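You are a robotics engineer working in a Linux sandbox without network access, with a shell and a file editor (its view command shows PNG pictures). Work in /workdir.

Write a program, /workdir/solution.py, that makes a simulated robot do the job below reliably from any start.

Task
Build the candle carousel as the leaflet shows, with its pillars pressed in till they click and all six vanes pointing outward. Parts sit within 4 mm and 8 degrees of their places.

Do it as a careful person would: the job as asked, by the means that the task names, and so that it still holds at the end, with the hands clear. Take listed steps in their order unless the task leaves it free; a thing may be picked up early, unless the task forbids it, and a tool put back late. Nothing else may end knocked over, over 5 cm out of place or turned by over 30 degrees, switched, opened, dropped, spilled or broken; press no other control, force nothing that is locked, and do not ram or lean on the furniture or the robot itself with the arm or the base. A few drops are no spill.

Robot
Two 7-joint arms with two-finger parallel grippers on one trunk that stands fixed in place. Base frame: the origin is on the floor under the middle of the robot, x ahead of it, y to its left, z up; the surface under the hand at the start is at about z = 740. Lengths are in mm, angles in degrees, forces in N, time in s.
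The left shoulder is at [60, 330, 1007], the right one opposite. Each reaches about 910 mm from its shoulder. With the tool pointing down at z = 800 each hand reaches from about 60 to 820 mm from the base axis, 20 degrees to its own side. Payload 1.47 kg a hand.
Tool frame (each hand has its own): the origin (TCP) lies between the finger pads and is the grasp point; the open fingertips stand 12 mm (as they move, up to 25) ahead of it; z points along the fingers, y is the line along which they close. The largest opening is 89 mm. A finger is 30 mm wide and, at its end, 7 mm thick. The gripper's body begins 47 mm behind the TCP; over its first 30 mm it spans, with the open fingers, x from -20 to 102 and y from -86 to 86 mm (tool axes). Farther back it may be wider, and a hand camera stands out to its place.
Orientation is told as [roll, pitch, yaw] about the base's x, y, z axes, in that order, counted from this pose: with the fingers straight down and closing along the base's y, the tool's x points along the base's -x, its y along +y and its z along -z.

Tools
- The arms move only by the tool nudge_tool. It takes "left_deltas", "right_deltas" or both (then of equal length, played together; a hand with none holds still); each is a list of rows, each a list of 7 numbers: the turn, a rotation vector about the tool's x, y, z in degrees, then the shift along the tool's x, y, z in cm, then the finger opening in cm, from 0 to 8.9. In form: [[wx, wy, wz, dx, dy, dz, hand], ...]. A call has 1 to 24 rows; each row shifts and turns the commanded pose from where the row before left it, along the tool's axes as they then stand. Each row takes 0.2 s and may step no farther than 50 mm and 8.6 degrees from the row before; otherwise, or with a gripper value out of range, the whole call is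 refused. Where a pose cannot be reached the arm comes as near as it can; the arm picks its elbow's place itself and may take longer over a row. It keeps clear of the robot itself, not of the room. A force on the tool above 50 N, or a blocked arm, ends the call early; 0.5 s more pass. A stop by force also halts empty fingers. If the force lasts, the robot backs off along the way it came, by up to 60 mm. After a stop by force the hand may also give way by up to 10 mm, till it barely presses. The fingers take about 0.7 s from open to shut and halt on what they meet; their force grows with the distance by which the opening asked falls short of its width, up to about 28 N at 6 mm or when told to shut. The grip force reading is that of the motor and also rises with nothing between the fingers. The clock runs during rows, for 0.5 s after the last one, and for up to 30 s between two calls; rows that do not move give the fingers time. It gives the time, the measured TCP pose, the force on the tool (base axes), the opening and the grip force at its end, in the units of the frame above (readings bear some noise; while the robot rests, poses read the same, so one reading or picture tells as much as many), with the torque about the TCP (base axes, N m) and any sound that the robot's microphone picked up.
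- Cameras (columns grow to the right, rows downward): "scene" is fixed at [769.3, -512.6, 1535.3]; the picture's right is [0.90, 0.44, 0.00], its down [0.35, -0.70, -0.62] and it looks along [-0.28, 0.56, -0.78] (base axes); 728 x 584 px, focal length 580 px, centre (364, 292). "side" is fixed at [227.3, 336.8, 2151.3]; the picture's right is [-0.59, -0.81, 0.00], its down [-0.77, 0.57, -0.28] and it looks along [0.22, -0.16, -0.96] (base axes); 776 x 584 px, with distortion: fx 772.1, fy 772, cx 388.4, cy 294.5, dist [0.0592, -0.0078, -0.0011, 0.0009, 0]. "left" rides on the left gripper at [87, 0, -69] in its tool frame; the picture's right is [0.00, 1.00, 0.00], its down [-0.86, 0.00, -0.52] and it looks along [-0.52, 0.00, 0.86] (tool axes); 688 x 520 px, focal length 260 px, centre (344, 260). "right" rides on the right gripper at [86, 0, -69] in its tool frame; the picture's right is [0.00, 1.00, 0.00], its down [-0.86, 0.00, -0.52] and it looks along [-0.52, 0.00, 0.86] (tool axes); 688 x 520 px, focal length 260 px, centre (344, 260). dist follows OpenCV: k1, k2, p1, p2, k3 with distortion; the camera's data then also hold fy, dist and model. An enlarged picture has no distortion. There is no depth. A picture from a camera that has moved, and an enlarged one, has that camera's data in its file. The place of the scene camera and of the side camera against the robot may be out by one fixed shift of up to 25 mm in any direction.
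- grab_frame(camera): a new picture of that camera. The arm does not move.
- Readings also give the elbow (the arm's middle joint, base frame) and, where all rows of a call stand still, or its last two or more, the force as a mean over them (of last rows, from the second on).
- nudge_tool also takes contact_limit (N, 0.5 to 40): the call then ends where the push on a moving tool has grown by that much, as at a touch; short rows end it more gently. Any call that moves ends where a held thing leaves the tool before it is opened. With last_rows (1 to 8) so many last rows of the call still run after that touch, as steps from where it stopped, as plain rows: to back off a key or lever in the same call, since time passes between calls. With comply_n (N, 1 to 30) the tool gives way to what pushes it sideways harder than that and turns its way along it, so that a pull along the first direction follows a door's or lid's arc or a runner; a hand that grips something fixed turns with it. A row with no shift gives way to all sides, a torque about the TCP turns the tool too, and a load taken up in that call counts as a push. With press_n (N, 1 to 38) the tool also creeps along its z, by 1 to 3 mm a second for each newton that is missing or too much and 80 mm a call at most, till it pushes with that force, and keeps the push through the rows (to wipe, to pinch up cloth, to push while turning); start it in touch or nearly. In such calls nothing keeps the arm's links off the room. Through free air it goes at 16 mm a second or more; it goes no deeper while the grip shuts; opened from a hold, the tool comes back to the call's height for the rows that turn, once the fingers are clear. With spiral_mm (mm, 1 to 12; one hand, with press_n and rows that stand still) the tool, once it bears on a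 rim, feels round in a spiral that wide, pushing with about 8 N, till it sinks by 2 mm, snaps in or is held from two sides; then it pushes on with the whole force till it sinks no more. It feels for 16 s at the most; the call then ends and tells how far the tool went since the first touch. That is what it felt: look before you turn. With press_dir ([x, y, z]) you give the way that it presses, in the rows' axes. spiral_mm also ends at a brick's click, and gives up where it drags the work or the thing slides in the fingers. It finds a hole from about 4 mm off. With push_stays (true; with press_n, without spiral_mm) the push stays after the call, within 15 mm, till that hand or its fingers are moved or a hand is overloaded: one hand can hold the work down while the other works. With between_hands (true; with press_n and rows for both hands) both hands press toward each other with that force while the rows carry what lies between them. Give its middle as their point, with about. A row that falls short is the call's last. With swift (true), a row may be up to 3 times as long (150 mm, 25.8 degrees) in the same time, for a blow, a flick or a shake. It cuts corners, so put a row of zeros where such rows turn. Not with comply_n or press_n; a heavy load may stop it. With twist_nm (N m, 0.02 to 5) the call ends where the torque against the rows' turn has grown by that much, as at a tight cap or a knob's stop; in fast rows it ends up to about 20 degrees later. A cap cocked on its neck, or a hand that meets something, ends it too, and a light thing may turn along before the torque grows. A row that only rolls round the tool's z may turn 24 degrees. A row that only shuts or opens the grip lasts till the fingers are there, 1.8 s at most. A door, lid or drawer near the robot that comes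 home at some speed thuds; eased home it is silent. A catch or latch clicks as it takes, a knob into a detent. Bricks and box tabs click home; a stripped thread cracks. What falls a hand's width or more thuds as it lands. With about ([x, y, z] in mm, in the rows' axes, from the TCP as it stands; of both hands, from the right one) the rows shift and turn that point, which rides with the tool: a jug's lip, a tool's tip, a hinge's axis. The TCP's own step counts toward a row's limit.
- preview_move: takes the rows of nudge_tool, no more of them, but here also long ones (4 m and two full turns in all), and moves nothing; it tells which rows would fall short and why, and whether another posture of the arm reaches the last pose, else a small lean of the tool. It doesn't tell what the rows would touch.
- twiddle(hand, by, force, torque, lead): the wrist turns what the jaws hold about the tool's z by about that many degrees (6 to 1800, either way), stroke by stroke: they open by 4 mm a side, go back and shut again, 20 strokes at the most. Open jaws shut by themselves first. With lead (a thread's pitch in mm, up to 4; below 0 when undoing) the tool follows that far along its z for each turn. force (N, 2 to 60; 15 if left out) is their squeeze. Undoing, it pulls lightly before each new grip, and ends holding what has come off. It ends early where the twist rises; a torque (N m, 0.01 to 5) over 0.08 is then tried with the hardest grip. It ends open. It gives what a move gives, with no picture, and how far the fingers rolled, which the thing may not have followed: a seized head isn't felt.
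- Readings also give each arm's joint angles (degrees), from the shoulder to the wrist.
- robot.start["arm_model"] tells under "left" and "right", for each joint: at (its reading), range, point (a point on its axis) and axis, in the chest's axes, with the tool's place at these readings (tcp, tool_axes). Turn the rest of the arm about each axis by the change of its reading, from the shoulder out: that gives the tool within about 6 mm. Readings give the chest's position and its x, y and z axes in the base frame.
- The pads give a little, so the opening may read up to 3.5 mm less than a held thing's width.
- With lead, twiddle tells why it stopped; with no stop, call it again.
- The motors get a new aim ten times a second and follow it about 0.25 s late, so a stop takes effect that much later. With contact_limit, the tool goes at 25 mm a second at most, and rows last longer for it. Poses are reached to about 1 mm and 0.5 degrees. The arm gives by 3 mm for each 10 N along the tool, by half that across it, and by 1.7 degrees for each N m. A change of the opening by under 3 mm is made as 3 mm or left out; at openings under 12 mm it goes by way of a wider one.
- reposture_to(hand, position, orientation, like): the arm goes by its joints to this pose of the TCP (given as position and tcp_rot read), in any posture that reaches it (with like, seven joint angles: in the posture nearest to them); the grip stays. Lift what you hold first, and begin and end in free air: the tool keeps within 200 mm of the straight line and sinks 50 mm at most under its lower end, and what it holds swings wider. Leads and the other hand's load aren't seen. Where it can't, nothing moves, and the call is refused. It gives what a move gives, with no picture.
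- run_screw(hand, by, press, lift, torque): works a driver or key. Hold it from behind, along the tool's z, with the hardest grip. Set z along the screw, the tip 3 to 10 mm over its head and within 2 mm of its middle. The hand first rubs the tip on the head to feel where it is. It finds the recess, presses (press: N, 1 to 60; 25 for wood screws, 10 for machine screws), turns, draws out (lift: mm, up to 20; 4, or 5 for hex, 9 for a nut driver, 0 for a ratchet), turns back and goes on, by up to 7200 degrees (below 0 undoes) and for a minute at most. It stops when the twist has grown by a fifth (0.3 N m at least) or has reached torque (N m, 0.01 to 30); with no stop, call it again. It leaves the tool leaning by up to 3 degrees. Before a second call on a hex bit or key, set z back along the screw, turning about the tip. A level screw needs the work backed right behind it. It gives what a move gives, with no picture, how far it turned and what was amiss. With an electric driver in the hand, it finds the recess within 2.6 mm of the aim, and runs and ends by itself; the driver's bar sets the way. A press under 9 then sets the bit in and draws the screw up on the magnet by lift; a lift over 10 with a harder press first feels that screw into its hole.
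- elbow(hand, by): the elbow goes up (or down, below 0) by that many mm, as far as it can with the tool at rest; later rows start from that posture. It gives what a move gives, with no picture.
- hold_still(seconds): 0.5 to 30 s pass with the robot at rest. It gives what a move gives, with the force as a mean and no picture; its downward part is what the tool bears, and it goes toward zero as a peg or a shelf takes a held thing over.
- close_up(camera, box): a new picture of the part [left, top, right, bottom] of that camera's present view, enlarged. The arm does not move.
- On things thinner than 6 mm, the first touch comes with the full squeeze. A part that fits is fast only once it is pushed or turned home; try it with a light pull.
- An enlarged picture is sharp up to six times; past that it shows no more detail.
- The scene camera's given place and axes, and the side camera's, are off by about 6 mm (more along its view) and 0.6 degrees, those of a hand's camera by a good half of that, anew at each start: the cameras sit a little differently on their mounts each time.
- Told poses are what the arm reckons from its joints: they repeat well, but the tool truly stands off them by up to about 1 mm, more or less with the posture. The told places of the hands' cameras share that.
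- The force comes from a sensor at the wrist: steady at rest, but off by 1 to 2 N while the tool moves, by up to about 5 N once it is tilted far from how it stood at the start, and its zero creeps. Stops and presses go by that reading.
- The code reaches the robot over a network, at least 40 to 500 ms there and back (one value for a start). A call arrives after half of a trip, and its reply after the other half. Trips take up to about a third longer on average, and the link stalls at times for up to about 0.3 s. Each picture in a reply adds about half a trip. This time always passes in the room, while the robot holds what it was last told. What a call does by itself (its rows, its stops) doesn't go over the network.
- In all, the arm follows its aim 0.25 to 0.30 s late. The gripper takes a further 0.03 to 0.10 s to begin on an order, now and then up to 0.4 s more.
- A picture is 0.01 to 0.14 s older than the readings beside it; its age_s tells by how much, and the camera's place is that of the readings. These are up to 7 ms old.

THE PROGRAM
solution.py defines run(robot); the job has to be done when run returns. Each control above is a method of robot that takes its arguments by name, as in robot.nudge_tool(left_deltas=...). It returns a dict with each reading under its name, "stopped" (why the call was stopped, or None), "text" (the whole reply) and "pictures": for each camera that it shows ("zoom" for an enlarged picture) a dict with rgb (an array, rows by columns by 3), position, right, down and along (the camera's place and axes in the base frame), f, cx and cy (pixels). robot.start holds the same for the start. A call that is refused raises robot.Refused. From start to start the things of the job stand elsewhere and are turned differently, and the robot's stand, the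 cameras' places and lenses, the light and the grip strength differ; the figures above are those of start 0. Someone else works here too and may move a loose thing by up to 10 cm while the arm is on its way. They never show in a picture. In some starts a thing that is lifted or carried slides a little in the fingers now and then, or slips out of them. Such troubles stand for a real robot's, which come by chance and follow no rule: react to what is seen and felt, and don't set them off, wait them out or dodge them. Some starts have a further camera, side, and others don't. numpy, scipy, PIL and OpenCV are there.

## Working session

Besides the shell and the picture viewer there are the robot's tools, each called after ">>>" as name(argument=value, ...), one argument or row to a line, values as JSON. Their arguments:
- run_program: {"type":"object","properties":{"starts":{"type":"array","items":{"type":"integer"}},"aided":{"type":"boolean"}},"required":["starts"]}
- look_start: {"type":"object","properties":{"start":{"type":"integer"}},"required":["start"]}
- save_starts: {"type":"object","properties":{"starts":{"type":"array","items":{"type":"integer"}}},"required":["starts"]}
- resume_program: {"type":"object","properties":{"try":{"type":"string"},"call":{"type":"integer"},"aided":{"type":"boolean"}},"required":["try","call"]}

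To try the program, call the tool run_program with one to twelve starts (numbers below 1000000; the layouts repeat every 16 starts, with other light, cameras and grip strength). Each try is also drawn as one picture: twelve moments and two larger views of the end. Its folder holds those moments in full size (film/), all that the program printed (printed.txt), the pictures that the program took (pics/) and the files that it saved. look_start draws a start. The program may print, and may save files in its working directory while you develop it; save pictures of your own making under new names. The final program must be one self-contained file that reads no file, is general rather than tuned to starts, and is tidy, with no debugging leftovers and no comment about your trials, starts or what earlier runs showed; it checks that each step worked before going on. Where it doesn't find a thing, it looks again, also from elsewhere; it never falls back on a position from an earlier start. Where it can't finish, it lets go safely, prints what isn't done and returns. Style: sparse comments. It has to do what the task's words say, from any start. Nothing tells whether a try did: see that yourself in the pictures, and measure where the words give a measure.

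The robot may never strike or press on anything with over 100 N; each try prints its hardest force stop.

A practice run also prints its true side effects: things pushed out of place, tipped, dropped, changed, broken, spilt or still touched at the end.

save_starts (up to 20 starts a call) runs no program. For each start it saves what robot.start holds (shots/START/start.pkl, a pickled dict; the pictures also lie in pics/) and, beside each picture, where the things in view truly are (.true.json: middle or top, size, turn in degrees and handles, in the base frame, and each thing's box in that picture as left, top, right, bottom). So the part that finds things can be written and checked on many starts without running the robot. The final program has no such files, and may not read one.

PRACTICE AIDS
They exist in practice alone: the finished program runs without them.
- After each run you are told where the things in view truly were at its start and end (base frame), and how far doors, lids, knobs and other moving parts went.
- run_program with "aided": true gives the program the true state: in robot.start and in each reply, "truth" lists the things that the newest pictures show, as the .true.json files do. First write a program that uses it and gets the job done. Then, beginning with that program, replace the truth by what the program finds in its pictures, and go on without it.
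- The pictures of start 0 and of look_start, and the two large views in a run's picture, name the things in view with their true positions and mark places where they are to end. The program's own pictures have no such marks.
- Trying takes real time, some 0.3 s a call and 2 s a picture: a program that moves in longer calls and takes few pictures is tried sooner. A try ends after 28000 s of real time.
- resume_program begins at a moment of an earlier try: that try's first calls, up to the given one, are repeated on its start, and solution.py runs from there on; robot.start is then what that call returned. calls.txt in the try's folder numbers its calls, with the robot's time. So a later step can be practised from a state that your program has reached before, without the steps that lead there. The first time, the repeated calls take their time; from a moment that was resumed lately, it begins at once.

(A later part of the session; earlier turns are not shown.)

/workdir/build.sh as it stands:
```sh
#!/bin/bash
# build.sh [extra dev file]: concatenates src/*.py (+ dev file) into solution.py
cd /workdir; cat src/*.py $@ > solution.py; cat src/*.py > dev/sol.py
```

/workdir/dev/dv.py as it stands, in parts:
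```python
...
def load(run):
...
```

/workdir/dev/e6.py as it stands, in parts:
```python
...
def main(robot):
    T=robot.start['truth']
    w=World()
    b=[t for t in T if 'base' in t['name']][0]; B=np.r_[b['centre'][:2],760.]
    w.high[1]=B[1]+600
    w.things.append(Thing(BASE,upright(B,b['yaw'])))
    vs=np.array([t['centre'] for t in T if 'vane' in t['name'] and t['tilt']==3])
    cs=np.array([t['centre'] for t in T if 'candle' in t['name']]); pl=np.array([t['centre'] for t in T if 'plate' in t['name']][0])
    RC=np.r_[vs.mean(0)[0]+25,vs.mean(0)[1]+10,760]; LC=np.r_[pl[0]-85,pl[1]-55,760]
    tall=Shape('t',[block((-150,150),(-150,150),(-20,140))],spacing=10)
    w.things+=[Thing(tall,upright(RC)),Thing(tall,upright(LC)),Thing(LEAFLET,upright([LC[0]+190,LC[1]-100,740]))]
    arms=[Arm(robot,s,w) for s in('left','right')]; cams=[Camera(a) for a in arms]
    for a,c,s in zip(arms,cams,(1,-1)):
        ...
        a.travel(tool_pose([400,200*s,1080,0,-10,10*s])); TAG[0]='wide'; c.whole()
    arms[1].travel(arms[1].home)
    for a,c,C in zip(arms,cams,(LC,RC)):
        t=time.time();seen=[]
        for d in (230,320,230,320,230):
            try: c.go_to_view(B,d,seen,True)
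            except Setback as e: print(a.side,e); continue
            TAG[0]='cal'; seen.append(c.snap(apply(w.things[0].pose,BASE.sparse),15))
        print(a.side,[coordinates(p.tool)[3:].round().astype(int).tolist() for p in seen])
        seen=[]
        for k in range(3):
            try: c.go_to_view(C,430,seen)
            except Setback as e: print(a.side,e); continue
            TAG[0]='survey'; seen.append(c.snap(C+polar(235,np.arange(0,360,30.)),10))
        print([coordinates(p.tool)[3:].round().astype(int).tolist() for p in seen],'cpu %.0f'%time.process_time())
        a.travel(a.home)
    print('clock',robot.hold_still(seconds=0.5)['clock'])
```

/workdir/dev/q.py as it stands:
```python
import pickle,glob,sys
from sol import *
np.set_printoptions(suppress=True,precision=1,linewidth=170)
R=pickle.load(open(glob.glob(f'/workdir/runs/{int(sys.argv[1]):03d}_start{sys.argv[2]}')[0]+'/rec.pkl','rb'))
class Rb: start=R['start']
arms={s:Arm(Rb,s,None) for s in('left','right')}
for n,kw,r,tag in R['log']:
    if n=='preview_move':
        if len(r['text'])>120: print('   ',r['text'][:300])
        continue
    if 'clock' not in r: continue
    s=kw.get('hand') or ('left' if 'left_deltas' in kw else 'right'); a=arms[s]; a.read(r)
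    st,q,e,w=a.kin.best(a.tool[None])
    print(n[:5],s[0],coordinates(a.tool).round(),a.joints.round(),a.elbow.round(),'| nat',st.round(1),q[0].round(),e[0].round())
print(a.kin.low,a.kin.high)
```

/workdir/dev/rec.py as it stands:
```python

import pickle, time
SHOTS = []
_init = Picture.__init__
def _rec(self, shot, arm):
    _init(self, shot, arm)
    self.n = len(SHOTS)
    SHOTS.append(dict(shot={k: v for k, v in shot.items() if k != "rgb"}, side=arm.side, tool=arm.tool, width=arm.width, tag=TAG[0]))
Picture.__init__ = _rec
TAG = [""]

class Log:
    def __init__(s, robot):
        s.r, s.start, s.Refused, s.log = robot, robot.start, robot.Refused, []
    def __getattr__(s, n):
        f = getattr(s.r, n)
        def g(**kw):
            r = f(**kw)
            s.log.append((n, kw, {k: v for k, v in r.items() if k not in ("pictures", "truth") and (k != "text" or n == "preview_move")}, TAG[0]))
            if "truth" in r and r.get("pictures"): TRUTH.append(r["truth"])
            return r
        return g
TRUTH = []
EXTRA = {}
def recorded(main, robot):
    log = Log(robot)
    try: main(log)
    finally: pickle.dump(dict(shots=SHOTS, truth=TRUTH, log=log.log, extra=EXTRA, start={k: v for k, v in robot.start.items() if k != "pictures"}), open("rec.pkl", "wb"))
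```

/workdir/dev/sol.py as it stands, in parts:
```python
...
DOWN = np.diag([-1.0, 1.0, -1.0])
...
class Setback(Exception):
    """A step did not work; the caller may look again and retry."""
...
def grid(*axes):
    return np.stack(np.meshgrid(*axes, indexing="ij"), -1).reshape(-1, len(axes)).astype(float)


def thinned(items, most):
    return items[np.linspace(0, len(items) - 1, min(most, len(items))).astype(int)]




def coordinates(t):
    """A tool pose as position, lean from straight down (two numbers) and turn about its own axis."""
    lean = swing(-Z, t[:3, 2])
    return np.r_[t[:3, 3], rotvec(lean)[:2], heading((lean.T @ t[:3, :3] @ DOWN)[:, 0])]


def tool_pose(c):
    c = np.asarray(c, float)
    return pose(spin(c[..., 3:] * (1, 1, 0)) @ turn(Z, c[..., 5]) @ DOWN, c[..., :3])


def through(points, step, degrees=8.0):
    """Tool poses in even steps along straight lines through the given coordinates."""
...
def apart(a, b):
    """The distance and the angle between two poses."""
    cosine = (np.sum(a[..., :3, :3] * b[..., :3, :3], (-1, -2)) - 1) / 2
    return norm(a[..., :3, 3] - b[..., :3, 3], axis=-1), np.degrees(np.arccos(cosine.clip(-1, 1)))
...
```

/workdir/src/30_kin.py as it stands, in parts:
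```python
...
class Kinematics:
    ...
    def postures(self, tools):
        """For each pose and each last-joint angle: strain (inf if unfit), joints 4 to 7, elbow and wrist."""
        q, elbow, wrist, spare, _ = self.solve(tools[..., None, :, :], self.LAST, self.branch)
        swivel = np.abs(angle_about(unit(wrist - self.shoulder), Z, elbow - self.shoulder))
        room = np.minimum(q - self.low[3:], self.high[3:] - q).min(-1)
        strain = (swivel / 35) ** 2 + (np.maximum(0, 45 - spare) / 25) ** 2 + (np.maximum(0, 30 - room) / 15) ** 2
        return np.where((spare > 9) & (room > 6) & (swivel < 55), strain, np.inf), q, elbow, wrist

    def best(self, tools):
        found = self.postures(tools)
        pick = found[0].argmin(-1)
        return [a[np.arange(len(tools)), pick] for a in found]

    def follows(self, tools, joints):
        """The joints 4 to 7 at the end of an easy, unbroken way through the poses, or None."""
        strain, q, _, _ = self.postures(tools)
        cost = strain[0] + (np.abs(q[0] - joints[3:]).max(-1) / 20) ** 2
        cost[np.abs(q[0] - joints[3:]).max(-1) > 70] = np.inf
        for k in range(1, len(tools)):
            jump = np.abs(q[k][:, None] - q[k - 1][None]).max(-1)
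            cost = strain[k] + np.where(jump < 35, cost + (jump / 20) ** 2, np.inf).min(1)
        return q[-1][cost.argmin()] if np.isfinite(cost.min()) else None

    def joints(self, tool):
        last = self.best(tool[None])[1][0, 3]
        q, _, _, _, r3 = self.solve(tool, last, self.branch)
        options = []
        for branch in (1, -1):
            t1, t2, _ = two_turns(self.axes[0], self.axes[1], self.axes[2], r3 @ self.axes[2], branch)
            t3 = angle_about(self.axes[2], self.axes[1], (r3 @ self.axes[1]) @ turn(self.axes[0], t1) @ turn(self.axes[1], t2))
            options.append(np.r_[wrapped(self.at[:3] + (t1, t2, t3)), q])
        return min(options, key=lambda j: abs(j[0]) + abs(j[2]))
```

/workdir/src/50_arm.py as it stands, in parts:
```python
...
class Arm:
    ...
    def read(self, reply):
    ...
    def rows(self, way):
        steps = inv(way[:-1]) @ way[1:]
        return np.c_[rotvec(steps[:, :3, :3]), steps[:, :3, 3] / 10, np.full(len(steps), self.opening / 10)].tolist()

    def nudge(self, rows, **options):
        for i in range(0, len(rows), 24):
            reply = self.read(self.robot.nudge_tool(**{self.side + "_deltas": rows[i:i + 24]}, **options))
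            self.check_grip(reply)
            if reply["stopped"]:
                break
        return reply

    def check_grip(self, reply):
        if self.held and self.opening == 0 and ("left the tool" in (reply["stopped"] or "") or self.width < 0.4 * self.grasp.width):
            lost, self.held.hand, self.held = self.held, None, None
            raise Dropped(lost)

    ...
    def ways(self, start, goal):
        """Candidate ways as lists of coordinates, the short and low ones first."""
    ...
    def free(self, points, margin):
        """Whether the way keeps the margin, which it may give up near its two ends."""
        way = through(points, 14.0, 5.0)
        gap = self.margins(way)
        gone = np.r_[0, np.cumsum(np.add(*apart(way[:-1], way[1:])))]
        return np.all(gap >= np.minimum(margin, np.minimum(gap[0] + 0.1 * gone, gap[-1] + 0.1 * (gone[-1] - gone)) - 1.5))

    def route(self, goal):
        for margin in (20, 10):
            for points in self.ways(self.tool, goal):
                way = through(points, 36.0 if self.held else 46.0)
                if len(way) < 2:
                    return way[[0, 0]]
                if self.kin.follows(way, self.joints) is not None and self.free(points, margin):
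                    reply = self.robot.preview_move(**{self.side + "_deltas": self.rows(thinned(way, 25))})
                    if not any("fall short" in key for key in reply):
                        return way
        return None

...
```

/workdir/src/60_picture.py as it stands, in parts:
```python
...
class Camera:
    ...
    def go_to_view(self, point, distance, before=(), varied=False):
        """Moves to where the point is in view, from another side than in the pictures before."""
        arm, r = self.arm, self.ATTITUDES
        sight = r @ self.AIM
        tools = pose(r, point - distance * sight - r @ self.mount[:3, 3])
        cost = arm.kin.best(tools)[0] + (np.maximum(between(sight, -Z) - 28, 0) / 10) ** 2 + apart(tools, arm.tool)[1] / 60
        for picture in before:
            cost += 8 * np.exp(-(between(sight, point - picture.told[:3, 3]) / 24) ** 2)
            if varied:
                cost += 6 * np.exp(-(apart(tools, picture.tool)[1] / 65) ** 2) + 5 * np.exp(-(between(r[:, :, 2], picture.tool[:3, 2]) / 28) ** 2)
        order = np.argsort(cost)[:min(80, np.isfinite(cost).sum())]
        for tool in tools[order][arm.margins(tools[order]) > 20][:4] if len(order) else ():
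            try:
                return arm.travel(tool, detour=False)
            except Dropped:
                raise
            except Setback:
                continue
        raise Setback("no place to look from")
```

```bash
cd /workdir; python3 - <<'E'
s=open('src/30_kin.py').read()
s=s.replace('''        strain = (swivel / 35) ** 2 + (np.maximum(0, 45 - spare) / 25) ** 2 + (np.maximum(0, 30 - room) / 15) ** 2
''','''        strain = (swivel / 35) ** 2 + (np.maximum(0, 45 - spare) / 25) ** 2 + (np.maximum(0, 30 - room) / 15) ** 2
        strain += np.clip((30 - q[..., 2]) / 25, 0, 2)
''')
a=s.index('    def follows'); b=s.index('    def joints')
s=s[:a]+'''    def follows(self, tools):
        """Whether one posture leads through all the poses without a break."""
        strain, q, _, _ = self.postures(tools)
        alive = np.isfinite(strain[0]) if np.isfinite(strain[0]).any() else None
        for k in range(1, len(tools)):
            fit = np.isfinite(strain[k])
            if alive is not None:
                alive = fit & ((np.abs(q[k][:, None] - q[k - 1][None]).max(-1) < 35) & alive).any(1)
            elif fit.any():
                alive = fit
        return alive is not None and alive.any()

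'''+s[b:]
open('src/30_kin.py','w').write(s)
s=open('src/50_arm.py').read()
a=s.index('    def route')
s=s[:a]+'''    def route(self, goal, trusting=True):
        previews = 0
        for margin in (20, 10):
            for points in self.ways(self.tool, goal):
                way = through(points, 36.0 if self.held else 46.0)
                if len(way) < 2:
                    return way[[0, 0]]
                if previews < 8 and (not trusting or self.kin.follows(way)) and self.free(points, margin):
                    previews += 1
                    reply = self.robot.preview_move(**{self.side + "_deltas": self.rows(thinned(way, 25))})
                    if not any("fall short" in key for key in reply):
                        return way
        return None

    def follow(self, way):
        stopped = self.nudge(self.rows(way))["stopped"]
        if stopped:
            raise Setback("the %s hand was stopped: %s" % (self.side, stopped))

    def raise_elbow(self):
        strain, _, elbow, _ = self.kin.best(self.tool[None])
        if np.isfinite(strain[0]) and self.elbow[2] < elbow[0, 2] - 35 and not self.twisted:
            self.check_grip(self.read(self.robot.elbow(hand=self.side, by=float(elbow[0, 2] - self.elbow[2]))))

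    @property
    def twisted(self):
        return abs(self.joints[4]) > 100 and self.joints[5] < 0

    def unwind(self, yaw):
        """Goes by the joints to the natural posture, high over the middle of this hand's side."""
        place = np.array([self.world.low[0] + 130, 190 * np.sign(self.home[1, 3]), 1060])
        here = coordinates(self.tool)
        for lean, extra in grid((0, 1), (0, 60, -60)):
            way = self.route(tool_pose(np.r_[place, here[3:5] * lean, here[5] + extra]), False)
            if way is not None:
                self.follow(way)
                break
        for extra in (0, 45, -45, 90, -90, 180) if self.tool[2, 3] > 1000 else ():
            goal = tool_pose(np.r_[place, 0, 0, yaw + extra])
            if self.kin.best(goal[None])[0][0] < 1.5:
                try:
                    return self.check_grip(self.read(self.robot.reposture_to(
                        hand=self.side, position=place.tolist(), like=self.kin.joints(goal).tolist(),
                        orientation=Rotation.from_matrix(goal[:3, :3] @ DOWN).as_euler("xyz", degrees=True).tolist())))
                except self.robot.Refused:
                    continue

    def travel(self, goal):
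        self.raise_elbow()
        way = None if self.twisted and not self.held else self.route(goal)
        if way is None:
            print("unwind", self.side, self.joints.round(), coordinates(self.tool).round(), coordinates(goal).round())
            self.unwind(coordinates(goal)[5])
            print("   ->", self.joints.round())
            way = self.route(goal)
        if way is None:
            raise Setback("no free way for the %s hand" % self.side)
        self.follow(way)
        if max(apart(self.tool, goal)) > 4:
            raise Setback("the %s hand fell short" % self.side)
'''
open('src/50_arm.py','w').write(s)
s=open('src/60_picture.py').read()
s=s.replace("arm.travel(tool, detour=False)","arm.travel(tool)").replace("[:4] if len","[:3] if len")
open('src/60_picture.py','w').write(s)
s=open('dev/e6.py').read()
s=s.replace("w.high[1]=B[1]+600","w.high[1]=B[1]+560; w.low[0]=B[0]-200")
s=s.replace("        print(a.side,[coord","        if 0: print(a.side,[coord").replace("        print([coord","        if 0: print([coord")
open('dev/e6.py','w').write(s)
E
./build.sh dev/rec.py dev/e6.py
```

```text
(no output)
```

>>> run_program(
  starts=[15,1,2,3,4,5,6,7],
  aided=true,
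)

```text
start 15: the program ran to its end; ended at 85 s after 66 calls; force stops 0; side effects: none; picture: runs/011_start15/film.png
truly, at the start (base frame, mm): carousel base middle [646.0, 200.0, 758.0], turned -86.0 degrees; green turntable middle [737.0, 398.0, 823.0], turned -91.0 degrees; red toadstool middle [547.0, 585.0, 772.0], turned -91.0 degrees; red toadstool middle [472.0, 500.0, 763.0], turned 138.0 degrees; red toadstool middle [471.0, 376.0, 763.0], turned 124.0 degrees; carousel top plate middle [721.0, 542.0, 777.0], turned -91.0 degrees; red fan hub middle [620.0, 411.0, 774.0], turned -91.0 degrees; fan vane middle [534.0, -27.0, 763.0], turned -99.0 degrees; fan vane middle [515.0, -140.0, 763.0], turned -99.0 degrees; fan vane middle [603.0, -38.0, 763.0], turned -99.0 degrees; fan vane middle [584.0, -152.0, 763.0], turned -99.0 degrees; fan vane middle [672.0, -50.0, 763.0], turned -99.0 degrees; fan vane middle [653.0, -163.0, 763.0], turned -99.0 degrees; thin red candle middle [607.0, 583.0, 779.0], turned -91.0 degrees; thin red candle middle [605.0, 525.0, 779.0], turned -91.0 degrees; thin red candle middle [538.0, 417.0, 779.0], turned -91.0 degrees
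truly, at the end (base frame, mm): carousel base middle [646.0, 200.0, 758.0], turned -86.0 degrees; green turntable middle [737.0, 398.0, 823.0], turned -91.0 degrees; red toadstool middle [547.0, 585.0, 772.0], turned -91.0 degrees; red toadstool middle [472.0, 500.0, 763.0], turned 138.0 degrees; red toadstool middle [471.0, 376.0, 763.0], turned 124.0 degrees; carousel top plate middle [721.0, 542.0, 777.0], turned -91.0 degrees; red fan hub middle [620.0, 411.0, 774.0], turned -91.0 degrees; fan vane middle [534.0, -27.0, 763.0], turned -99.0 degrees; fan vane middle [515.0, -140.0, 763.0], turned -99.0 degrees; fan vane middle [603.0, -38.0, 763.0], turned -99.0 degrees; fan vane middle [584.0, -152.0, 763.0], turned -99.0 degrees; fan vane middle [672.0, -50.0, 763.0], turned -99.0 degrees; fan vane middle [653.0, -163.0, 763.0], turned -99.0 degrees; thin red candle middle [607.0, 583.0, 779.0], turned -91.0 degrees; thin red candle middle [605.0, 525.0, 779.0], turned -91.0 degrees; thin red candle middle [538.0, 417.0, 779.0], turned -91.0 degrees
clock 85.4

start 1: the program ran to its end; ended at 95 s after 67 calls; force stops 0; side effects: none; picture: runs/011_start1/film.png
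truly, at the start (base frame, mm): carousel base middle [512.0, 113.0, 758.0], turned -90.0 degrees; green turntable middle [561.0, 307.0, 823.0], turned -100.0 degrees; red toadstool middle [352.0, 555.0, 750.0], turned 78.0 degrees; red toadstool middle [307.0, 487.0, 763.0], turned -14.0 degrees; red toadstool middle [316.0, 420.0, 763.0], turned 135.0 degrees; carousel top plate middle [566.0, 452.0, 777.0], turned -100.0 degrees; red fan hub middle [447.0, 337.0, 774.0], turned -100.0 degrees; fan vane middle [330.0, -90.0, 755.0], turned -68.0 degrees; fan vane middle [366.0, -257.0, 755.0], turned -45.0 degrees; fan vane middle [443.0, -116.0, 763.0], turned -81.0 degrees; fan vane middle [461.0, -229.0, 763.0], turned -81.0 degrees; fan vane middle [540.0, -326.0, 751.0], turned 12.0 degrees; fan vane middle [531.0, -218.0, 763.0], turned -81.0 degrees; thin red candle middle [460.0, 510.0, 779.0], turned -100.0 degrees; thin red candle middle [449.0, 452.0, 779.0], turned -100.0 degrees; thin red candle middle [367.0, 355.0, 779.0], turned -100.0 degrees
truly, at the end (base frame, mm): carousel base middle [512.0, 113.0, 758.0], turned -90.0 degrees; green turntable middle [561.0, 307.0, 823.0], turned -100.0 degrees; red toadstool middle [352.0, 555.0, 750.0], turned 78.0 degrees; red toadstool middle [307.0, 487.0, 763.0], turned -14.0 degrees; red toadstool middle [316.0, 420.0, 763.0], turned 135.0 degrees; carousel top plate middle [566.0, 452.0, 777.0], turned -100.0 degrees; red fan hub middle [447.0, 337.0, 774.0], turned -100.0 degrees; fan vane middle [330.0, -90.0, 755.0], turned -68.0 degrees; fan vane middle [366.0, -257.0, 755.0], turned -45.0 degrees; fan vane middle [443.0, -116.0, 763.0], turned -81.0 degrees; fan vane middle [461.0, -229.0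, 763.0], turned -81.0 degrees; fan vane middle [540.0, -326.0, 751.0], turned 12.0 degrees; fan vane middle [531.0, -218.0, 763.0], turned -81.0 degrees; thin red candle middle [460.0, 510.0, 779.0], turned -100.0 degrees; thin red candle middle [449.0, 452.0, 779.0], turned -100.0 degrees; thin red candle middle [367.0, 355.0, 779.0], turned -100.0 degrees
clock 94.4

start 2: the program ran to its end; ended at 91 s after 67 calls; force stops 0; side effects: none; picture: runs/011_start2/film.png
truly, at the start (base frame, mm): carousel base middle [465.0, 62.0, 758.0], turned -93.0 degrees; green turntable middle [512.0, 287.0, 823.0], turned -92.0 degrees; red toadstool middle [390.0, 520.0, 763.0], turned 79.0 degrees; red toadstool middle [322.0, 418.0, 772.0], turned -92.0 degrees; red toadstool middle [274.0, 272.0, 763.0], turned 6.0 degrees; carousel top plate middle [498.0, 431.0, 777.0], turned -92.0 degrees; red fan hub middle [404.0, 239.0, 774.0], turned 179.0 degrees; fan vane middle [314.0, -178.0, 755.0], turned -23.0 degrees; fan vane middle [328.0, -302.0, 755.0], turned -15.0 degrees; fan vane middle [398.0, -156.0, 763.0], turned -84.0 degrees; fan vane middle [409.0, -270.0, 763.0], turned -84.0 degrees; fan vane middle [468.0, -149.0, 763.0], turned -84.0 degrees; fan vane middle [436.0, -378.0, 752.0], turned 160.0 degrees; thin red candle middle [384.0, 474.0, 779.0], turned -92.0 degrees; thin red candle middle [382.0, 416.0, 779.0], turned -92.0 degrees; thin red candle middle [314.0, 309.0, 779.0], turned -92.0 degrees
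truly, at the end (base frame, mm): carousel base middle [465.0, 62.0, 758.0], turned -93.0 degrees; green turntable middle [512.0, 287.0, 823.0], turned -92.0 degrees; red toadstool middle [390.0, 520.0, 763.0], turned 79.0 degrees; red toadstool middle [322.0, 418.0, 772.0], turned -92.0 degrees; red toadstool middle [274.0, 272.0, 763.0], turned 6.0 degrees; carousel top plate middle [498.0, 431.0, 777.0], turned -92.0 degrees; red fan hub middle [404.0, 239.0, 774.0], turned 179.0 degrees; fan vane middle [314.0, -178.0, 755.0], turned -23.0 degrees; fan vane middle [328.0, -302.0, 755.0], turned -15.0 degrees; fan vane middle [398.0, -156.0, 763.0], turned -84.0 degrees; fan vane middle [409.0, -270.0, 763.0], turned -84.0 degrees; fan vane middle [468.0, -149.0, 763.0], turned -84.0 degrees; fan vane middle [436.0, -378.0, 752.0], turned 160.0 degrees; thin red candle middle [384.0, 474.0, 779.0], turned -92.0 degrees; thin red candle middle [382.0, 416.0, 779.0], turned -92.0 degrees; thin red candle middle [314.0, 309.0, 779.0], turned -92.0 degrees
clock 91.4

start 3: the program ran to its end; ended at 111 s after 78 calls; force stops 0; side effects: none; picture: runs/011_start3/film.png
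truly, at the start (base frame, mm): carousel base middle [591.0, 58.0, 758.0], turned -132.0 degrees; green turntable middle [735.0, 295.0, 823.0], turned -93.0 degrees; red toadstool middle [551.0, 488.0, 772.0], turned -93.0 degrees; red toadstool middle [470.0, 483.0, 763.0], turned 14.0 degrees; red toadstool middle [492.0, 388.0, 750.0], turned 89.0 degrees; carousel top plate middle [723.0, 440.0, 777.0], turned -93.0 degrees; red fan hub middle [618.0, 312.0, 774.0], turned -93.0 degrees; fan vane middle [484.0, -186.0, 755.0], turned 22.0 degrees; fan vane middle [524.0, -302.0, 763.0], turned -87.0 degrees; fan vane middle [587.0, -183.0, 763.0], turned -87.0 degrees; fan vane middle [593.0, -298.0, 763.0], turned -87.0 degrees; fan vane middle [657.0, -179.0, 763.0], turned -87.0 degrees; fan vane middle [753.0, -379.0, 755.0], turned 24.0 degrees; thin red candle middle [611.0, 484.0, 779.0], turned -93.0 degrees; thin red candle middle [607.0, 426.0, 779.0], turned -93.0 degrees; thin red candle middle [537.0, 320.0, 779.0], turned -93.0 degrees
truly, at the end (base frame, mm): carousel base middle [591.0, 58.0, 758.0], turned -132.0 degrees; green turntable middle [735.0, 295.0, 823.0], turned -93.0 degrees; red toadstool middle [551.0, 488.0, 772.0], turned -93.0 degrees; red toadstool middle [470.0, 483.0, 763.0], turned 14.0 degrees; red toadstool middle [492.0, 388.0, 750.0], turned 89.0 degrees; carousel top plate middle [723.0, 440.0, 777.0], turned -93.0 degrees; red fan hub middle [618.0, 312.0, 774.0], turned -93.0 degrees; fan vane middle [484.0, -186.0, 755.0], turned 22.0 degrees; fan vane middle [524.0, -302.0, 763.0], turned -87.0 degrees; fan vane middle [587.0, -183.0, 763.0], turned -87.0 degrees; fan vane middle [593.0, -298.0, 763.0],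 turned -87.0 degrees; fan vane middle [657.0, -179.0, 763.0], turned -87.0 degrees; fan vane middle [753.0, -379.0, 755.0], turned 24.0 degrees; thin red candle middle [611.0, 484.0, 779.0], turned -93.0 degrees; thin red candle middle [607.0, 426.0, 779.0], turned -93.0 degrees; thin red candle middle [537.0, 320.0, 779.0], turned -93.0 degrees
unwind left [ 26.  52. -29.  58.  44.  96. -21.] [636. 114. 888. -21.  21. 160.] [ 632.  428. 1097.  -11.  -11.  160.]
   -> [-58.   3.  76. 101.  -3.  79.  -1.]
unwind right [ 72.  22. -29. 114. -25.  28. 147.] [515.  69. 886.   0. -30. 100.] [460. 160. 923. -32. -32.  40.]
   -> [-79.  -9.  91. 101.  10.  79. 149.]
clock 110.5

start 4: the program crashed; ended at 48 s after 35 calls; force stops 0; side effects: none; picture: runs/011_start4/film.png
truly, at the start (base frame, mm): carousel base middle [639.0, -51.0, 758.0], turned -94.0 degrees; green turntable middle [717.0, 153.0, 823.0], turned -98.0 degrees; red toadstool middle [553.0, 418.0, 750.0], turned 2.0 degrees; red toadstool middle [541.0, 302.0, 772.0], turned -98.0 degrees; red toadstool middle [533.0, 245.0, 772.0], turned -98.0 degrees; carousel top plate middle [717.0, 299.0, 777.0], turned -98.0 degrees; red fan hub middle [609.0, 146.0, 774.0], turned 3.0 degrees; fan vane middle [519.0, -207.0, 755.0], turned -29.0 degrees; fan vane middle [605.0, -460.0, 755.0], turned 48.0 degrees; fan vane middle [598.0, -256.0, 763.0], turned -96.0 degrees; fan vane middle [587.0, -370.0, 763.0], turned -96.0 degrees; fan vane middle [668.0, -262.0, 763.0], turned -96.0 degrees; fan vane middle [657.0, -377.0, 763.0], turned -96.0 degrees; thin red candle middle [608.0, 352.0, 779.0], turned -98.0 degrees; thin red candle middle [600.0, 294.0, 779.0], turned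 -98.0 degrees; thin red candle middle [522.0, 194.0, 779.0], turned -98.0 degrees
truly, at the end (base frame, mm): carousel base middle [639.0, -51.0, 758.0], turned -94.0 degrees; green turntable middle [717.0, 153.0, 823.0], turned -98.0 degrees; red toadstool middle [553.0, 418.0, 750.0], turned 2.0 degrees; red toadstool middle [541.0, 302.0, 772.0], turned -98.0 degrees; red toadstool middle [533.0, 245.0, 772.0], turned -98.0 degrees; carousel top plate middle [717.0, 299.0, 777.0], turned -98.0 degrees; red fan hub middle [609.0, 146.0, 774.0], turned 3.0 degrees; fan vane middle [519.0, -207.0, 755.0], turned -29.0 degrees; fan vane middle [605.0, -460.0, 755.0], turned 48.0 degrees; fan vane middle [598.0, -256.0, 763.0], turned -96.0 degrees; fan vane middle [587.0, -370.0, 763.0], turned -96.0 degrees; fan vane middle [668.0, -262.0, 763.0], turned -96.0 degrees; fan vane middle [657.0, -377.0, 763.0], turned -96.0 degrees; thin red candle middle [608.0, 352.0, 779.0], turned -98.0 degrees; thin red candle middle [600.0, 294.0, 779.0], turned -98.0 degrees; thin red candle middle [522.0, 194.0, 779.0], turned -98.0 degrees
Traceback (most recent call last):
  File "solution.py", line 683, in run
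    def run(robot): recorded(main,robot)
                    ~~~~~~~~^^^^^^^^^^^^
  File "solution.py", line 680, in recorded
    try: main(log)
         ~~~~^^^^^
  File "solution.py", line 713, in main
    a.travel(a.home)
    ~~~~~~~~^^^^^^^^
  File "solution.py", line 587, in travel
    self.follow(way)
    ~~~~~~~~~~~^^^^^
  File "solution.py", line 547, in follow
    raise Setback("the %s hand was stopped: %s" % (self.side, stopped))
<run_path>.Setback: the left hand was stopped: stopped in row 17 (left hand): the arm was blocked (forearm on something outside); the commanded pose is now the measured one

start 5: the program ran to its end; ended at 92 s after 79 calls; force stops 0; side effects: none; picture: runs/011_start5/film.png
truly, at the start (base frame, mm): carousel base middle [588.0, 35.0, 758.0], turned -104.0 degrees; green turntable middle [656.0, 277.0, 823.0], turned -84.0 degrees; red toadstool middle [410.0, 243.0, 750.0], turned -88.0 degrees; red toadstool middle [392.0, 389.0, 750.0], turned -96.0 degrees; red toadstool middle [417.0, 185.0, 763.0], turned 122.0 degrees; carousel top plate middle [621.0, 418.0, 777.0], turned -84.0 degrees; red fan hub middle [538.0, 274.0, 774.0], turned -84.0 degrees; fan vane middle [436.0, -218.0, 755.0], turned -38.0 degrees; fan vane middle [432.0, -361.0, 755.0], turned -61.0 degrees; fan vane middle [526.0, -196.0, 763.0], turned -88.0 degrees; fan vane middle [531.0, -311.0, 763.0], turned -88.0 degrees; fan vane middle [596.0, -194.0, 763.0], turned -88.0 degrees; fan vane middle [601.0, -308.0, 763.0], turned -88.0 degrees; thin red candle middle [502.0, 443.0, 779.0], turned -84.0 degrees; thin red candle middle [508.0, 385.0, 779.0], turned -84.0 degrees; thin red candle middle [457.0, 269.0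, 779.0], turned -84.0 degrees
truly, at the end (base frame, mm): carousel base middle [588.0, 35.0, 758.0], turned -104.0 degrees; green turntable middle [656.0, 277.0, 823.0], turned -84.0 degrees; red toadstool middle [410.0, 243.0, 750.0], turned -88.0 degrees; red toadstool middle [392.0, 389.0, 750.0], turned -96.0 degrees; red toadstool middle [417.0, 185.0, 763.0], turned 122.0 degrees; carousel top plate middle [621.0, 418.0, 777.0], turned -84.0 degrees; red fan hub middle [538.0, 274.0, 774.0], turned -84.0 degrees; fan vane middle [436.0, -218.0, 755.0], turned -38.0 degrees; fan vane middle [432.0, -361.0, 755.0], turned -61.0 degrees; fan vane middle [526.0, -196.0, 763.0], turned -88.0 degrees; fan vane middle [531.0, -311.0, 763.0], turned -88.0 degrees; fan vane middle [596.0, -194.0, 763.0], turned -88.0 degrees; fan vane middle [601.0, -308.0, 763.0], turned -88.0 degrees; thin red candle middle [502.0, 443.0, 779.0], turned -84.0 degrees; thin red candle middle [508.0, 385.0, 779.0], turned -84.0 degrees; thin red candle middle [457.0, 269.0, 779.0], turned -84.0 degrees
unwind right [  8.  62.  25.  42.   5.  91. -77.] [642. -26. 885.  21.  21. -80.] [ 578. -274. 1098.   15.    0.  -80.]
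   -> [-71.   6.  92. 102.  -6.  79. -78.]
clock 92.3

start 6: the program ran to its end; ended at 93 s after 64 calls; force stops 0; side effects: none; picture: runs/011_start6/film.png
truly, at the start (base frame, mm): carousel base middle [495.0, -24.0, 758.0], turned -95.0 degrees; green turntable middle [575.0, 178.0, 823.0], turned -94.0 degrees; red toadstool middle [320.0, 388.0, 763.0], turned -48.0 degrees; red toadstool middle [318.0, 326.0, 763.0], turned 2.0 degrees; red toadstool middle [317.0, 137.0, 763.0], turned 85.0 degrees; carousel top plate middle [564.0, 323.0, 777.0], turned -94.0 degrees; red fan hub middle [459.0, 195.0, 774.0], turned -94.0 degrees; fan vane middle [331.0, -381.0, 752.0], turned 74.0 degrees; fan vane middle [380.0, -375.0, 763.0], turned -87.0 degrees; fan vane middle [443.0, -256.0, 763.0], turned -87.0 degrees; fan vane middle [450.0, -371.0, 763.0], turned -87.0 degrees; fan vane middle [513.0, -251.0, 763.0], turned -86.0 degrees; fan vane middle [478.0, -482.0, 752.0], turned -7.0 degrees; thin red candle middle [452.0, 368.0, 779.0], turned -94.0 degrees; thin red candle middle [448.0, 310.0, 779.0], turned -94.0 degrees; thin red candle middle [377.0, 205.0, 779.0], turned -94.0 degrees
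truly, at the end (base frame, mm): carousel base middle [495.0, -24.0, 758.0], turned -95.0 degrees; green turntable middle [575.0, 178.0, 823.0], turned -94.0 degrees; red toadstool middle [320.0, 388.0, 763.0], turned -48.0 degrees; red toadstool middle [318.0, 326.0, 763.0], turned 2.0 degrees; red toadstool middle [317.0, 137.0, 763.0], turned 85.0 degrees; carousel top plate middle [564.0, 323.0, 777.0], turned -94.0 degrees; red fan hub middle [459.0, 195.0, 774.0], turned -94.0 degrees; fan vane middle [331.0, -381.0, 752.0], turned 74.0 degrees; fan vane middle [380.0, -375.0, 763.0], turned -87.0 degrees; fan vane middle [443.0, -256.0, 763.0], turned -87.0 degrees; fan vane middle [450.0, -371.0, 763.0], turned -87.0 degrees; fan vane middle [513.0, -251.0, 763.0], turned -86.0 degrees; fan vane middle [478.0, -482.0, 752.0], turned -7.0 degrees; thin red candle middle [452.0, 368.0, 779.0], turned -94.0 degrees; thin red candle middle [448.0, 310.0, 779.0], turned -94.0 degrees; thin red candle middle [377.0, 205.0, 779.0], turned -94.0 degrees
clock 93.2

start 7: the program ran to its end; ended at 87 s after 123 calls; force stops 0; side effects: none; picture: runs/011_start7/film.png
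truly, at the start (base frame, mm): carousel base middle [444.0, 97.0, 758.0], turned -113.0 degrees; green turntable middle [555.0, 338.0, 823.0], turned -90.0 degrees; red toadstool middle [395.0, 568.0, 763.0], turned -47.0 degrees; red toadstool middle [327.0, 569.0, 763.0], turned -73.0 degrees; red toadstool middle [275.0, 399.0, 763.0], turned -119.0 degrees; carousel top plate middle [535.0, 482.0, 777.0], turned -90.0 degrees; red fan hub middle [438.0, 348.0, 774.0], turned -90.0 degrees; fan vane middle [358.0, -154.0, 763.0], turned -83.0 degrees; fan vane middle [325.0, -289.0, 750.0], turned 77.0 degrees; fan vane middle [428.0, -145.0, 763.0], turned -83.0 degrees; fan vane middle [442.0, -259.0, 763.0], turned -83.0 degrees; fan vane middle [497.0, -136.0, 763.0], turned -83.0 degrees; fan vane middle [512.0, -250.0, 763.0], turned -83.0 degrees; thin red candle middle [420.0, 520.0, 779.0], turned -90.0 degrees; thin red candle middle [420.0, 462.0, 779.0], turned -90.0 degrees; thin red candle middle [356.0, 352.0, 779.0], turned -90.0 degrees
truly, at the end (base frame, mm): carousel base middle [444.0, 97.0, 758.0], turned -113.0 degrees; green turntable middle [555.0, 338.0, 823.0], turned -90.0 degrees; red toadstool middle [395.0, 568.0, 763.0], turned -47.0 degrees; red toadstool middle [327.0, 569.0, 763.0], turned -73.0 degrees; red toadstool middle [275.0, 399.0, 763.0], turned -119.0 degrees; carousel top plate middle [535.0, 482.0, 777.0], turned -90.0 degrees; red fan hub middle [438.0, 348.0, 774.0], turned -90.0 degrees; fan vane middle [358.0, -154.0, 763.0], turned -83.0 degrees; fan vane middle [325.0, -289.0, 750.0], turned 77.0 degrees; fan vane middle [428.0, -145.0, 763.0], turned -83.0 degrees; fan vane middle [442.0, -259.0,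 763.0], turned -83.0 degrees; fan vane middle [497.0, -136.0, 763.0], turned -83.0 degrees; fan vane middle [512.0, -250.0, 763.0], turned -83.0 degrees; thin red candle middle [420.0, 520.0, 779.0], turned -90.0 degrees; thin red candle middle [420.0, 462.0, 779.0], turned -90.0 degrees; thin red candle middle [356.0, 352.0, 779.0], turned -90.0 degrees
unwind right [ 23.  20.  52. 127. -80.  59. 168.] [335. 104. 859.   0. -45. 140.] [ 377.  192.  961.  -21.  -21. -140.]
   -> [ 24. -26.   0. 127.   0.  80. -16.]
unwind right [ 24. -26.   0. 127.   0.  80. -16.] [ 374. -190. 1060.    0.    0. -140.] [ 373.  196.  957.  -21.  -21. -120.]
   -> [ 35. -27.  -9. 127.  -4.  80. -32.]
unwind right [ 35. -27.  -9. 127.  -4.  80. -32.] [ 374. -190. 1060.    0.    0. -120.] [313. 199. 923. -32. -32.  40.]
   -> [ -8. -29.  25. 126.  12.  81. 152.]
right no place to look from
clock 87.0
```

```bash
cd /workdir/runs; ls -l --time-style=full-iso 011*/solution.py 011*/printed.txt | awk '{print $7,$9}' | cut -c1-8,19-
```

```text
01:09:44 011_start1/printed.txt
01:08:37 011_start1/solution.py
01:09:42 011_start15/printed.txt
01:08:37 011_start15/solution.py
01:09:56 011_start2/printed.txt
01:08:52 011_start2/solution.py
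01:10:14 011_start3/printed.txt
01:08:53 011_start3/solution.py
01:09:11 011_start4/printed.txt
01:08:37 011_start4/solution.py
01:10:00 011_start5/printed.txt
01:08:52 011_start5/solution.py
01:09:58 011_start6/printed.txt
01:08:51 011_start6/solution.py
01:09:58 011_start7/printed.txt
01:08:38 011_start7/solution.py
```

```bash
cd /workdir/dev; python3 q.py 11 4; python3 q.py 11 3 | cut -c1-260 | sed -n '4,40p'; python3 - <<'E'
import pickle
R=pickle.load(open('/workdir/runs/011_start4/rec.pkl','rb'))
print(R['start']['arm_model']['left'])
E
```

```text
nudge l [ 400.  200. 1080.    0.  -10.   10.] [  13.  -30.    8.  129.    0.   72. -150.] [ -42.  347. 1286.] | nat [0.] [ 129.   -6.   72. -144.] [ -29.  379. 1287.]
nudge r [ 399. -200. 1080.   -0.  -10.  -10.] [-57. -60.  47. 125.  43.  92. 170.] [ -36. -111. 1184.] | nat [0.] [ 129.   -6.   72. -144.] [ -29. -378. 1287.]
elbow r [ 400. -200. 1080.    0.  -10.  -10.] [-52. -55.  46. 126.  39.  88. 174.] [ -47. -134. 1204.] | nat [0.] [ 129.   -6.   72. -144.] [ -29. -380. 1287.]
nudge r [ 330. -350. 1080.    0.   -8.  -40.] [-84. -74.  34. 134.  42. 108. 164.] [  62.  -60. 1132.] | nat [0.] [ 139.    0.   81. -144.] [-123. -320. 1241.]
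nudge l [620. -23. 902. -11. -11.  20.] [  20.   31.   14.   91.   -5.   44. -126.] [ 239.  251. 1232.] | nat [0.] [  91.   -1.   44. -128.] [ 234.  243. 1232.]
nudge l [656.  52. 966. -30.   0. 140.] [ 13.  31.   5.  81.  30.  63. -36.] [ 249.  283. 1232.] | nat [0.] [ 80.  39.  66. -40.] [ 243.  259. 1231.]
nudge l [609. -70. 901.  11. -11. 120.] [ 44.  45.  -6.  64. -12.  70. -16.] [ 239.  162. 1175.] | nat [0.1] [ 63. -12.  70. -16.] [ 239.  162. 1175.]
nudge l [ 484.  -31.  931.    0.  -45. -120.] [ 93.   9. -47. 127. -63.  29. 160.] [  94.  248. 1291.] | nat [0.8] [129. -49.  21. 152.] [  60.  217. 1282.]
nudge l [639. -22. 904. -15.   0. -80.] [ 38.  41. -17.  73.  27.  64. 115.] [ 250.  199. 1196.] | nat [0.] [ 73.  16.  61. 120.] [ 261.  224. 1199.]
nudge l [ 621.  304. 1092.   -0.   -0.  -80.] [ 27.  20. -32.  73.  11.  89.  96.] [ 200.  290. 1267.] | nat [0.] [ 73.  -2.  88. 104.] [ 200.  330. 1270.]
nudge l [ 465.  127. 1032.   32.  -32. -100.] [ 54.  -7.  -7. 122. -48.  74. 146.] [  75.  319. 1304.] | nat [0.] [123. -46.  72. 144.] [  65.  310. 1304.]
nudge l [ 627.  161. 1089.   11.  -11.  160.] [ 34.  18. -15.  77.  -9.  79.   0.] [ 185.  263. 1269.] | nat [0.] [77. -8. 79.  0.] [ 184.  261. 1269.]
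nudge l [ 330.  344. 1073.    1.   -7.   41.] [  37.  -54.  -23.  139.  -22.   86. -117.] [ -95.  472. 1218.] | nat [0.] [ 140.    1.   81. -144.] [-121.  308. 1242.]
[-175. -116. -175.   -3. -175.  -95. -175.] [175. 118. 175. 181. 175. 178. 175.]
nudge l [600.  60. 908.   0.  -0.  20.] [  28.   28.   -2.   88.    0.   63. -134.] [ 225.  244. 1239.] | nat [0.] [  88.    4.   63. -136.] [ 220.  235. 1239.]
nudge l [596. 205. 938. -45.   0. 100.] [   2.   19.   -6.  106.   51.   70. -109.] [ 204.  330. 1268.] | nat [0.] [ 107.   43.   64. -104.] [ 201.  367. 1266.]
nudge l [ 583.   21.  902.   15.   -0. -180.] [ 50.  39. -21.  75.   0.  76.  32.] [ 219.  173. 1204.] | nat [0.] [ 74. -14.  77.  40.] [ 242.  207. 1207.]
nudge l [ 435.   78.  932.   -0.  -45. -120.] [ 68. -16. -26. 148. -80.  34. 166.] [  69.  371. 1302.] | nat [1.1] [151. -57.  14. 152.] [  -6.  284. 1294.]
nudge l [636. 114. 888. -21.  21. 160.] [ 26.  52. -29.  58.  44.  96. -21.] [ 304.  239. 1151.] | nat [0.3] [60. 14. 87. -8.] [ 314.  303. 1159.]
nudge l [ 521.  191. 1059.   -1.   -0.  160.] [ 61.   0. -45. 102.   0.  78.  -4.] [ 110.  315. 1300.] | nat [0.] [102.  -4.  78.   0.] [ 117.  334. 1299.]
repos l [ 521.  190. 1060.    0.    0.  160.] [-58.   3.  76. 101.  -3.  79.  -1.] [ 117.  325. 1299.] | nat [0.] [101.  -4.  79.   0.] [ 119.  330. 1299.]
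nudge l [ 632.  426. 1098.  -11.  -11.  160.] [-62.  24.  62.  81. -10.  77. -23.] [ 166.  433. 1265.] | nat [0.] [ 81.  19.  78. -40.] [ 182.  345. 1278.]
nudge l [ 564.  230. 1053.   21.  -21.  140.] [-64. -22.  76. 114.  -5.  55. -24.] [  63.  221. 1284.] | nat [0.] [113. -27.  60.  -8.] [  87.  301. 1302.]
nudge l [ 490.  453. 1057.  -21.  -22.   60.] [ -31.  -15.    2.  123.   33.   66. -162.] [  41.  317. 1304.] | nat [0.4] [ 124.   20.   61. -152.] [  13.  370. 1298.]
nudge l [ 330.  350. 1080.    0.   -8.   40.] [ -28.  -50.   14.  138.   13.   83. -159.] [-104.  230. 1234.] | nat [0.] [ 139.   -0.   81. -144.] [-122.  319. 1242.]
elbow r [ 330. -349. 1081.   -0.   -8.  -40.] [  13.  -49.  -10.  139.   -9.   82. -134.] [-121. -380. 1238.] | nat [0.] [ 139.   -0.   81. -144.] [-122. -319. 1242.]
nudge r [599.  50. 909.   0.  -0. -40.] [  30.   42.    8.   67.   -5.   72. -102.] [ 259. -206. 1190.] | nat [0.] [  67.   -2.   71. -104.] [ 253. -198. 1191.]
nudge r [ 610.  -50.  964.   30.    0. -160.] [ 19.  22.  -1.  94.  34.  59. -19.] [ 210. -280. 1259.] | nat [0.] [ 95.  29.  57. -16.] [ 215. -296. 1259.]
nudge r [515.  69. 886.   0. -30. 100.] [ 72.  22. -29. 114. -25.  28. 147.] [ 131. -193. 1262.] | nat [0.3] [114. -20.  27. 144.] [ 123. -186. 1260.]
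    right hand would fall short: row 22, 23, 24 (row 22: the arm would meet the other arm; short by 5.0 mm and 14.0 degrees; no clear posture reaches the last pose from here; it does with the tool turned by [13.0, 1.0, 8.0] degrees about the base axes)
    right hand would fall short: row 21, 22, 23, 24 (row 21: the arm would meet the other arm; short by 1.0 mm and 3.0 degrees; no clear posture reaches the last pose from here; it does with the tool turned by [13.0, 1.0, 8.0] degrees about the base axes)
    right hand would fall short: row 22, 23, 24 (row 22: the arm would meet the other arm; short by 6.0 mm and 16.0 degrees; no clear posture reaches the last pose from here; it does with the tool turned by [13.0, 1.0, 8.0] degrees about the base axes)
    right hand would fall short: row 21, 22, 23, 24 (row 21: the arm would meet the other arm; short by 3.0 mm and 7.0 degrees; no clear posture reaches the last pose from here; it does with the tool turned by [13.0, 1.0, 8.0] degrees about the base axes)
    right hand would fall short: row 21, 22, 23, 24 (row 21: the arm would meet the other arm; short by 5.0 mm and 15.0 degrees; no clear posture reaches the last pose from here; it does with the tool turned by [13.0, 1.0, 8.0] degrees about the base axes)
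    right hand would fall short: row 21, 22, 23, 24 (row 21: the arm would meet the other arm; short by 7.0 mm and 9.0 degrees; no clear posture reaches the last pose from here; it does with the tool turned by [13.0, 1.0, 8.0] degrees about the base axes)
    right hand would fall short: row 20, 21, 22, 23, 24 (row 20: the arm would meet the other arm; short by 2.0 mm and 6.0 degrees; no clear posture reaches the last pose from here; it does with the tool turned by [13.0, 1.0, 8.0] degrees about the base axes)
    right hand would fall short: row 21, 22, 23, 24 (row 21: the arm would meet the other arm; short by 10.0 mm and 9.0 degrees; no clear posture reaches the last pose from here; it does with the tool turned by [13.0, 1.0, 8.0] degrees about the base axes)
nudge r [ 522. -193. 1059.    0.   -0.  100.] [ 50.   0. -33. 102.   0.  78.  96.] [ 112. -314. 1300.] | nat [0.] [101.   1.  78.  96.] [ 111. -312. 1300.]
repos r [ 521. -190. 1059.    0.    0.   40.] [-79.  -9.  91. 101.  10.  79. 149.] [ 103. -273. 1296.] | nat [0.3] [101.   6.  79. 152.] [ 106. -288. 1298.]
nudge r [ 526.  116.  972.  -19.  -19. -160.] [-103.  -45.  138.   65.    1.   78.   25.] [ 146. -109. 1187.] | nat [0.] [ 64. -31.  83.  40.] [ 202. -155. 1201.]
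nudge r [ 526.  153.  961.  -21.  -21. -140.] [-107.  -54.  142.   49.    0.   85.    8.] [ 169.  -89. 1144.] | nat [1.5] [ 48. -21.  87.  16.] [ 193. -107. 1153.]
nudge r [487.  49. 864.  -0. -45. -80.] [-80. -27. 124. 126. -55.  15.   4.] [  77. -167. 1255.] | nat [0.] [123. -80.  35.  16.] [ 156. -235. 1272.]
nudge r [ 519. -173. 1082.    0.  -15.  -80.] [-88.  23. 121. 112. -30.  69. -59.] [ 109. -419. 1287.] | nat [0.] [113.  -2.  63. -80.] [  54. -314. 1304.]
nudge r [ 604. -426. 1038.   45.    0.  -80.] [-73.  60.  86.  77. -15.  90. -95.] [ 185. -560. 1149.] | nat [0.] [  75.   39.   98. -128.] [ 224. -417. 1240.]
elbow r [ 604. -427. 1037.   45.    0.  -80.] [ -51.   32.   35.   76.   25.   93. -120.] [ 205. -462. 1231.] | nat [0.] [  74.   38.   99. -128.] [ 224. -419. 1239.]
nudge r [ 430. -348. 1019.   32.  -32.  -80.] [ -57.  -40.   26.  150.   65.   74. -159.] [  -5. -189. 1261.] | nat [0.1] [ 153.   44.   51. -144.] [ -77. -321. 1271.]
nudge r [ 331. -350. 1080.   -0.   -8.  -40.] [ -38.  -52.   19.  138.   18.   85. -165.] [ -87. -195. 1228.] | nat [0.] [ 139.   -0.   81. -144.] [-120. -320. 1244.]
hold_ r [ 331. -350. 1080.   -0.   -8.  -40.] [ -38.  -52.   19.  138.   18.   85. -165.] [ -87. -195. 1228.] | nat [0.] [ 139.   -0.   81. -144.] [-120. -320. 1244.]
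[-175. -116. -175.   -3. -175.  -95. -175.] [175. 118. 175. 181. 175. 178. 175.]
{'at': [16.66, 3.29, 13.94, 95.41, -0.81, 81.4, -149.29], 'range': [[-175.0, 175.0], [-116.0, 118.0], [-175.0, 175.0], [-3.0, 181.0], [-175.0, 175.0], [-95.0, 178.0], [-175.0, 175.0]], 'point': [[60.0, 330.0, 0.0], [60.0, 330.0, 0.0], [76.1, 325.2, 292.5], [121.2, 298.5, 289.6], [422.9, 120.6, 315.0], [422.9, 120.6, 315.0], [488.3, 81.8, 218.0]], 'axis': [[0.0, 0.0, -1.0], [0.2867, 0.958, 0.0], [-0.0549, 0.0164, -0.9984], [0.5087, 0.8608, -0.0138], [-0.8502, 0.5048, 0.1496], [0.5106, 0.8598, 0.0002], [-0.0001, -0.0002, 1.0]], 'slides': [False, False, False, False, False, False, False], 'tcp': [488.3, 81.9, 68.2], 'tool_axes': [[-1.0, -0.0002, -0.0001], [-0.0002, 1.0, 0.0002], [0.0001, 0.0002, -1.0]]}
```

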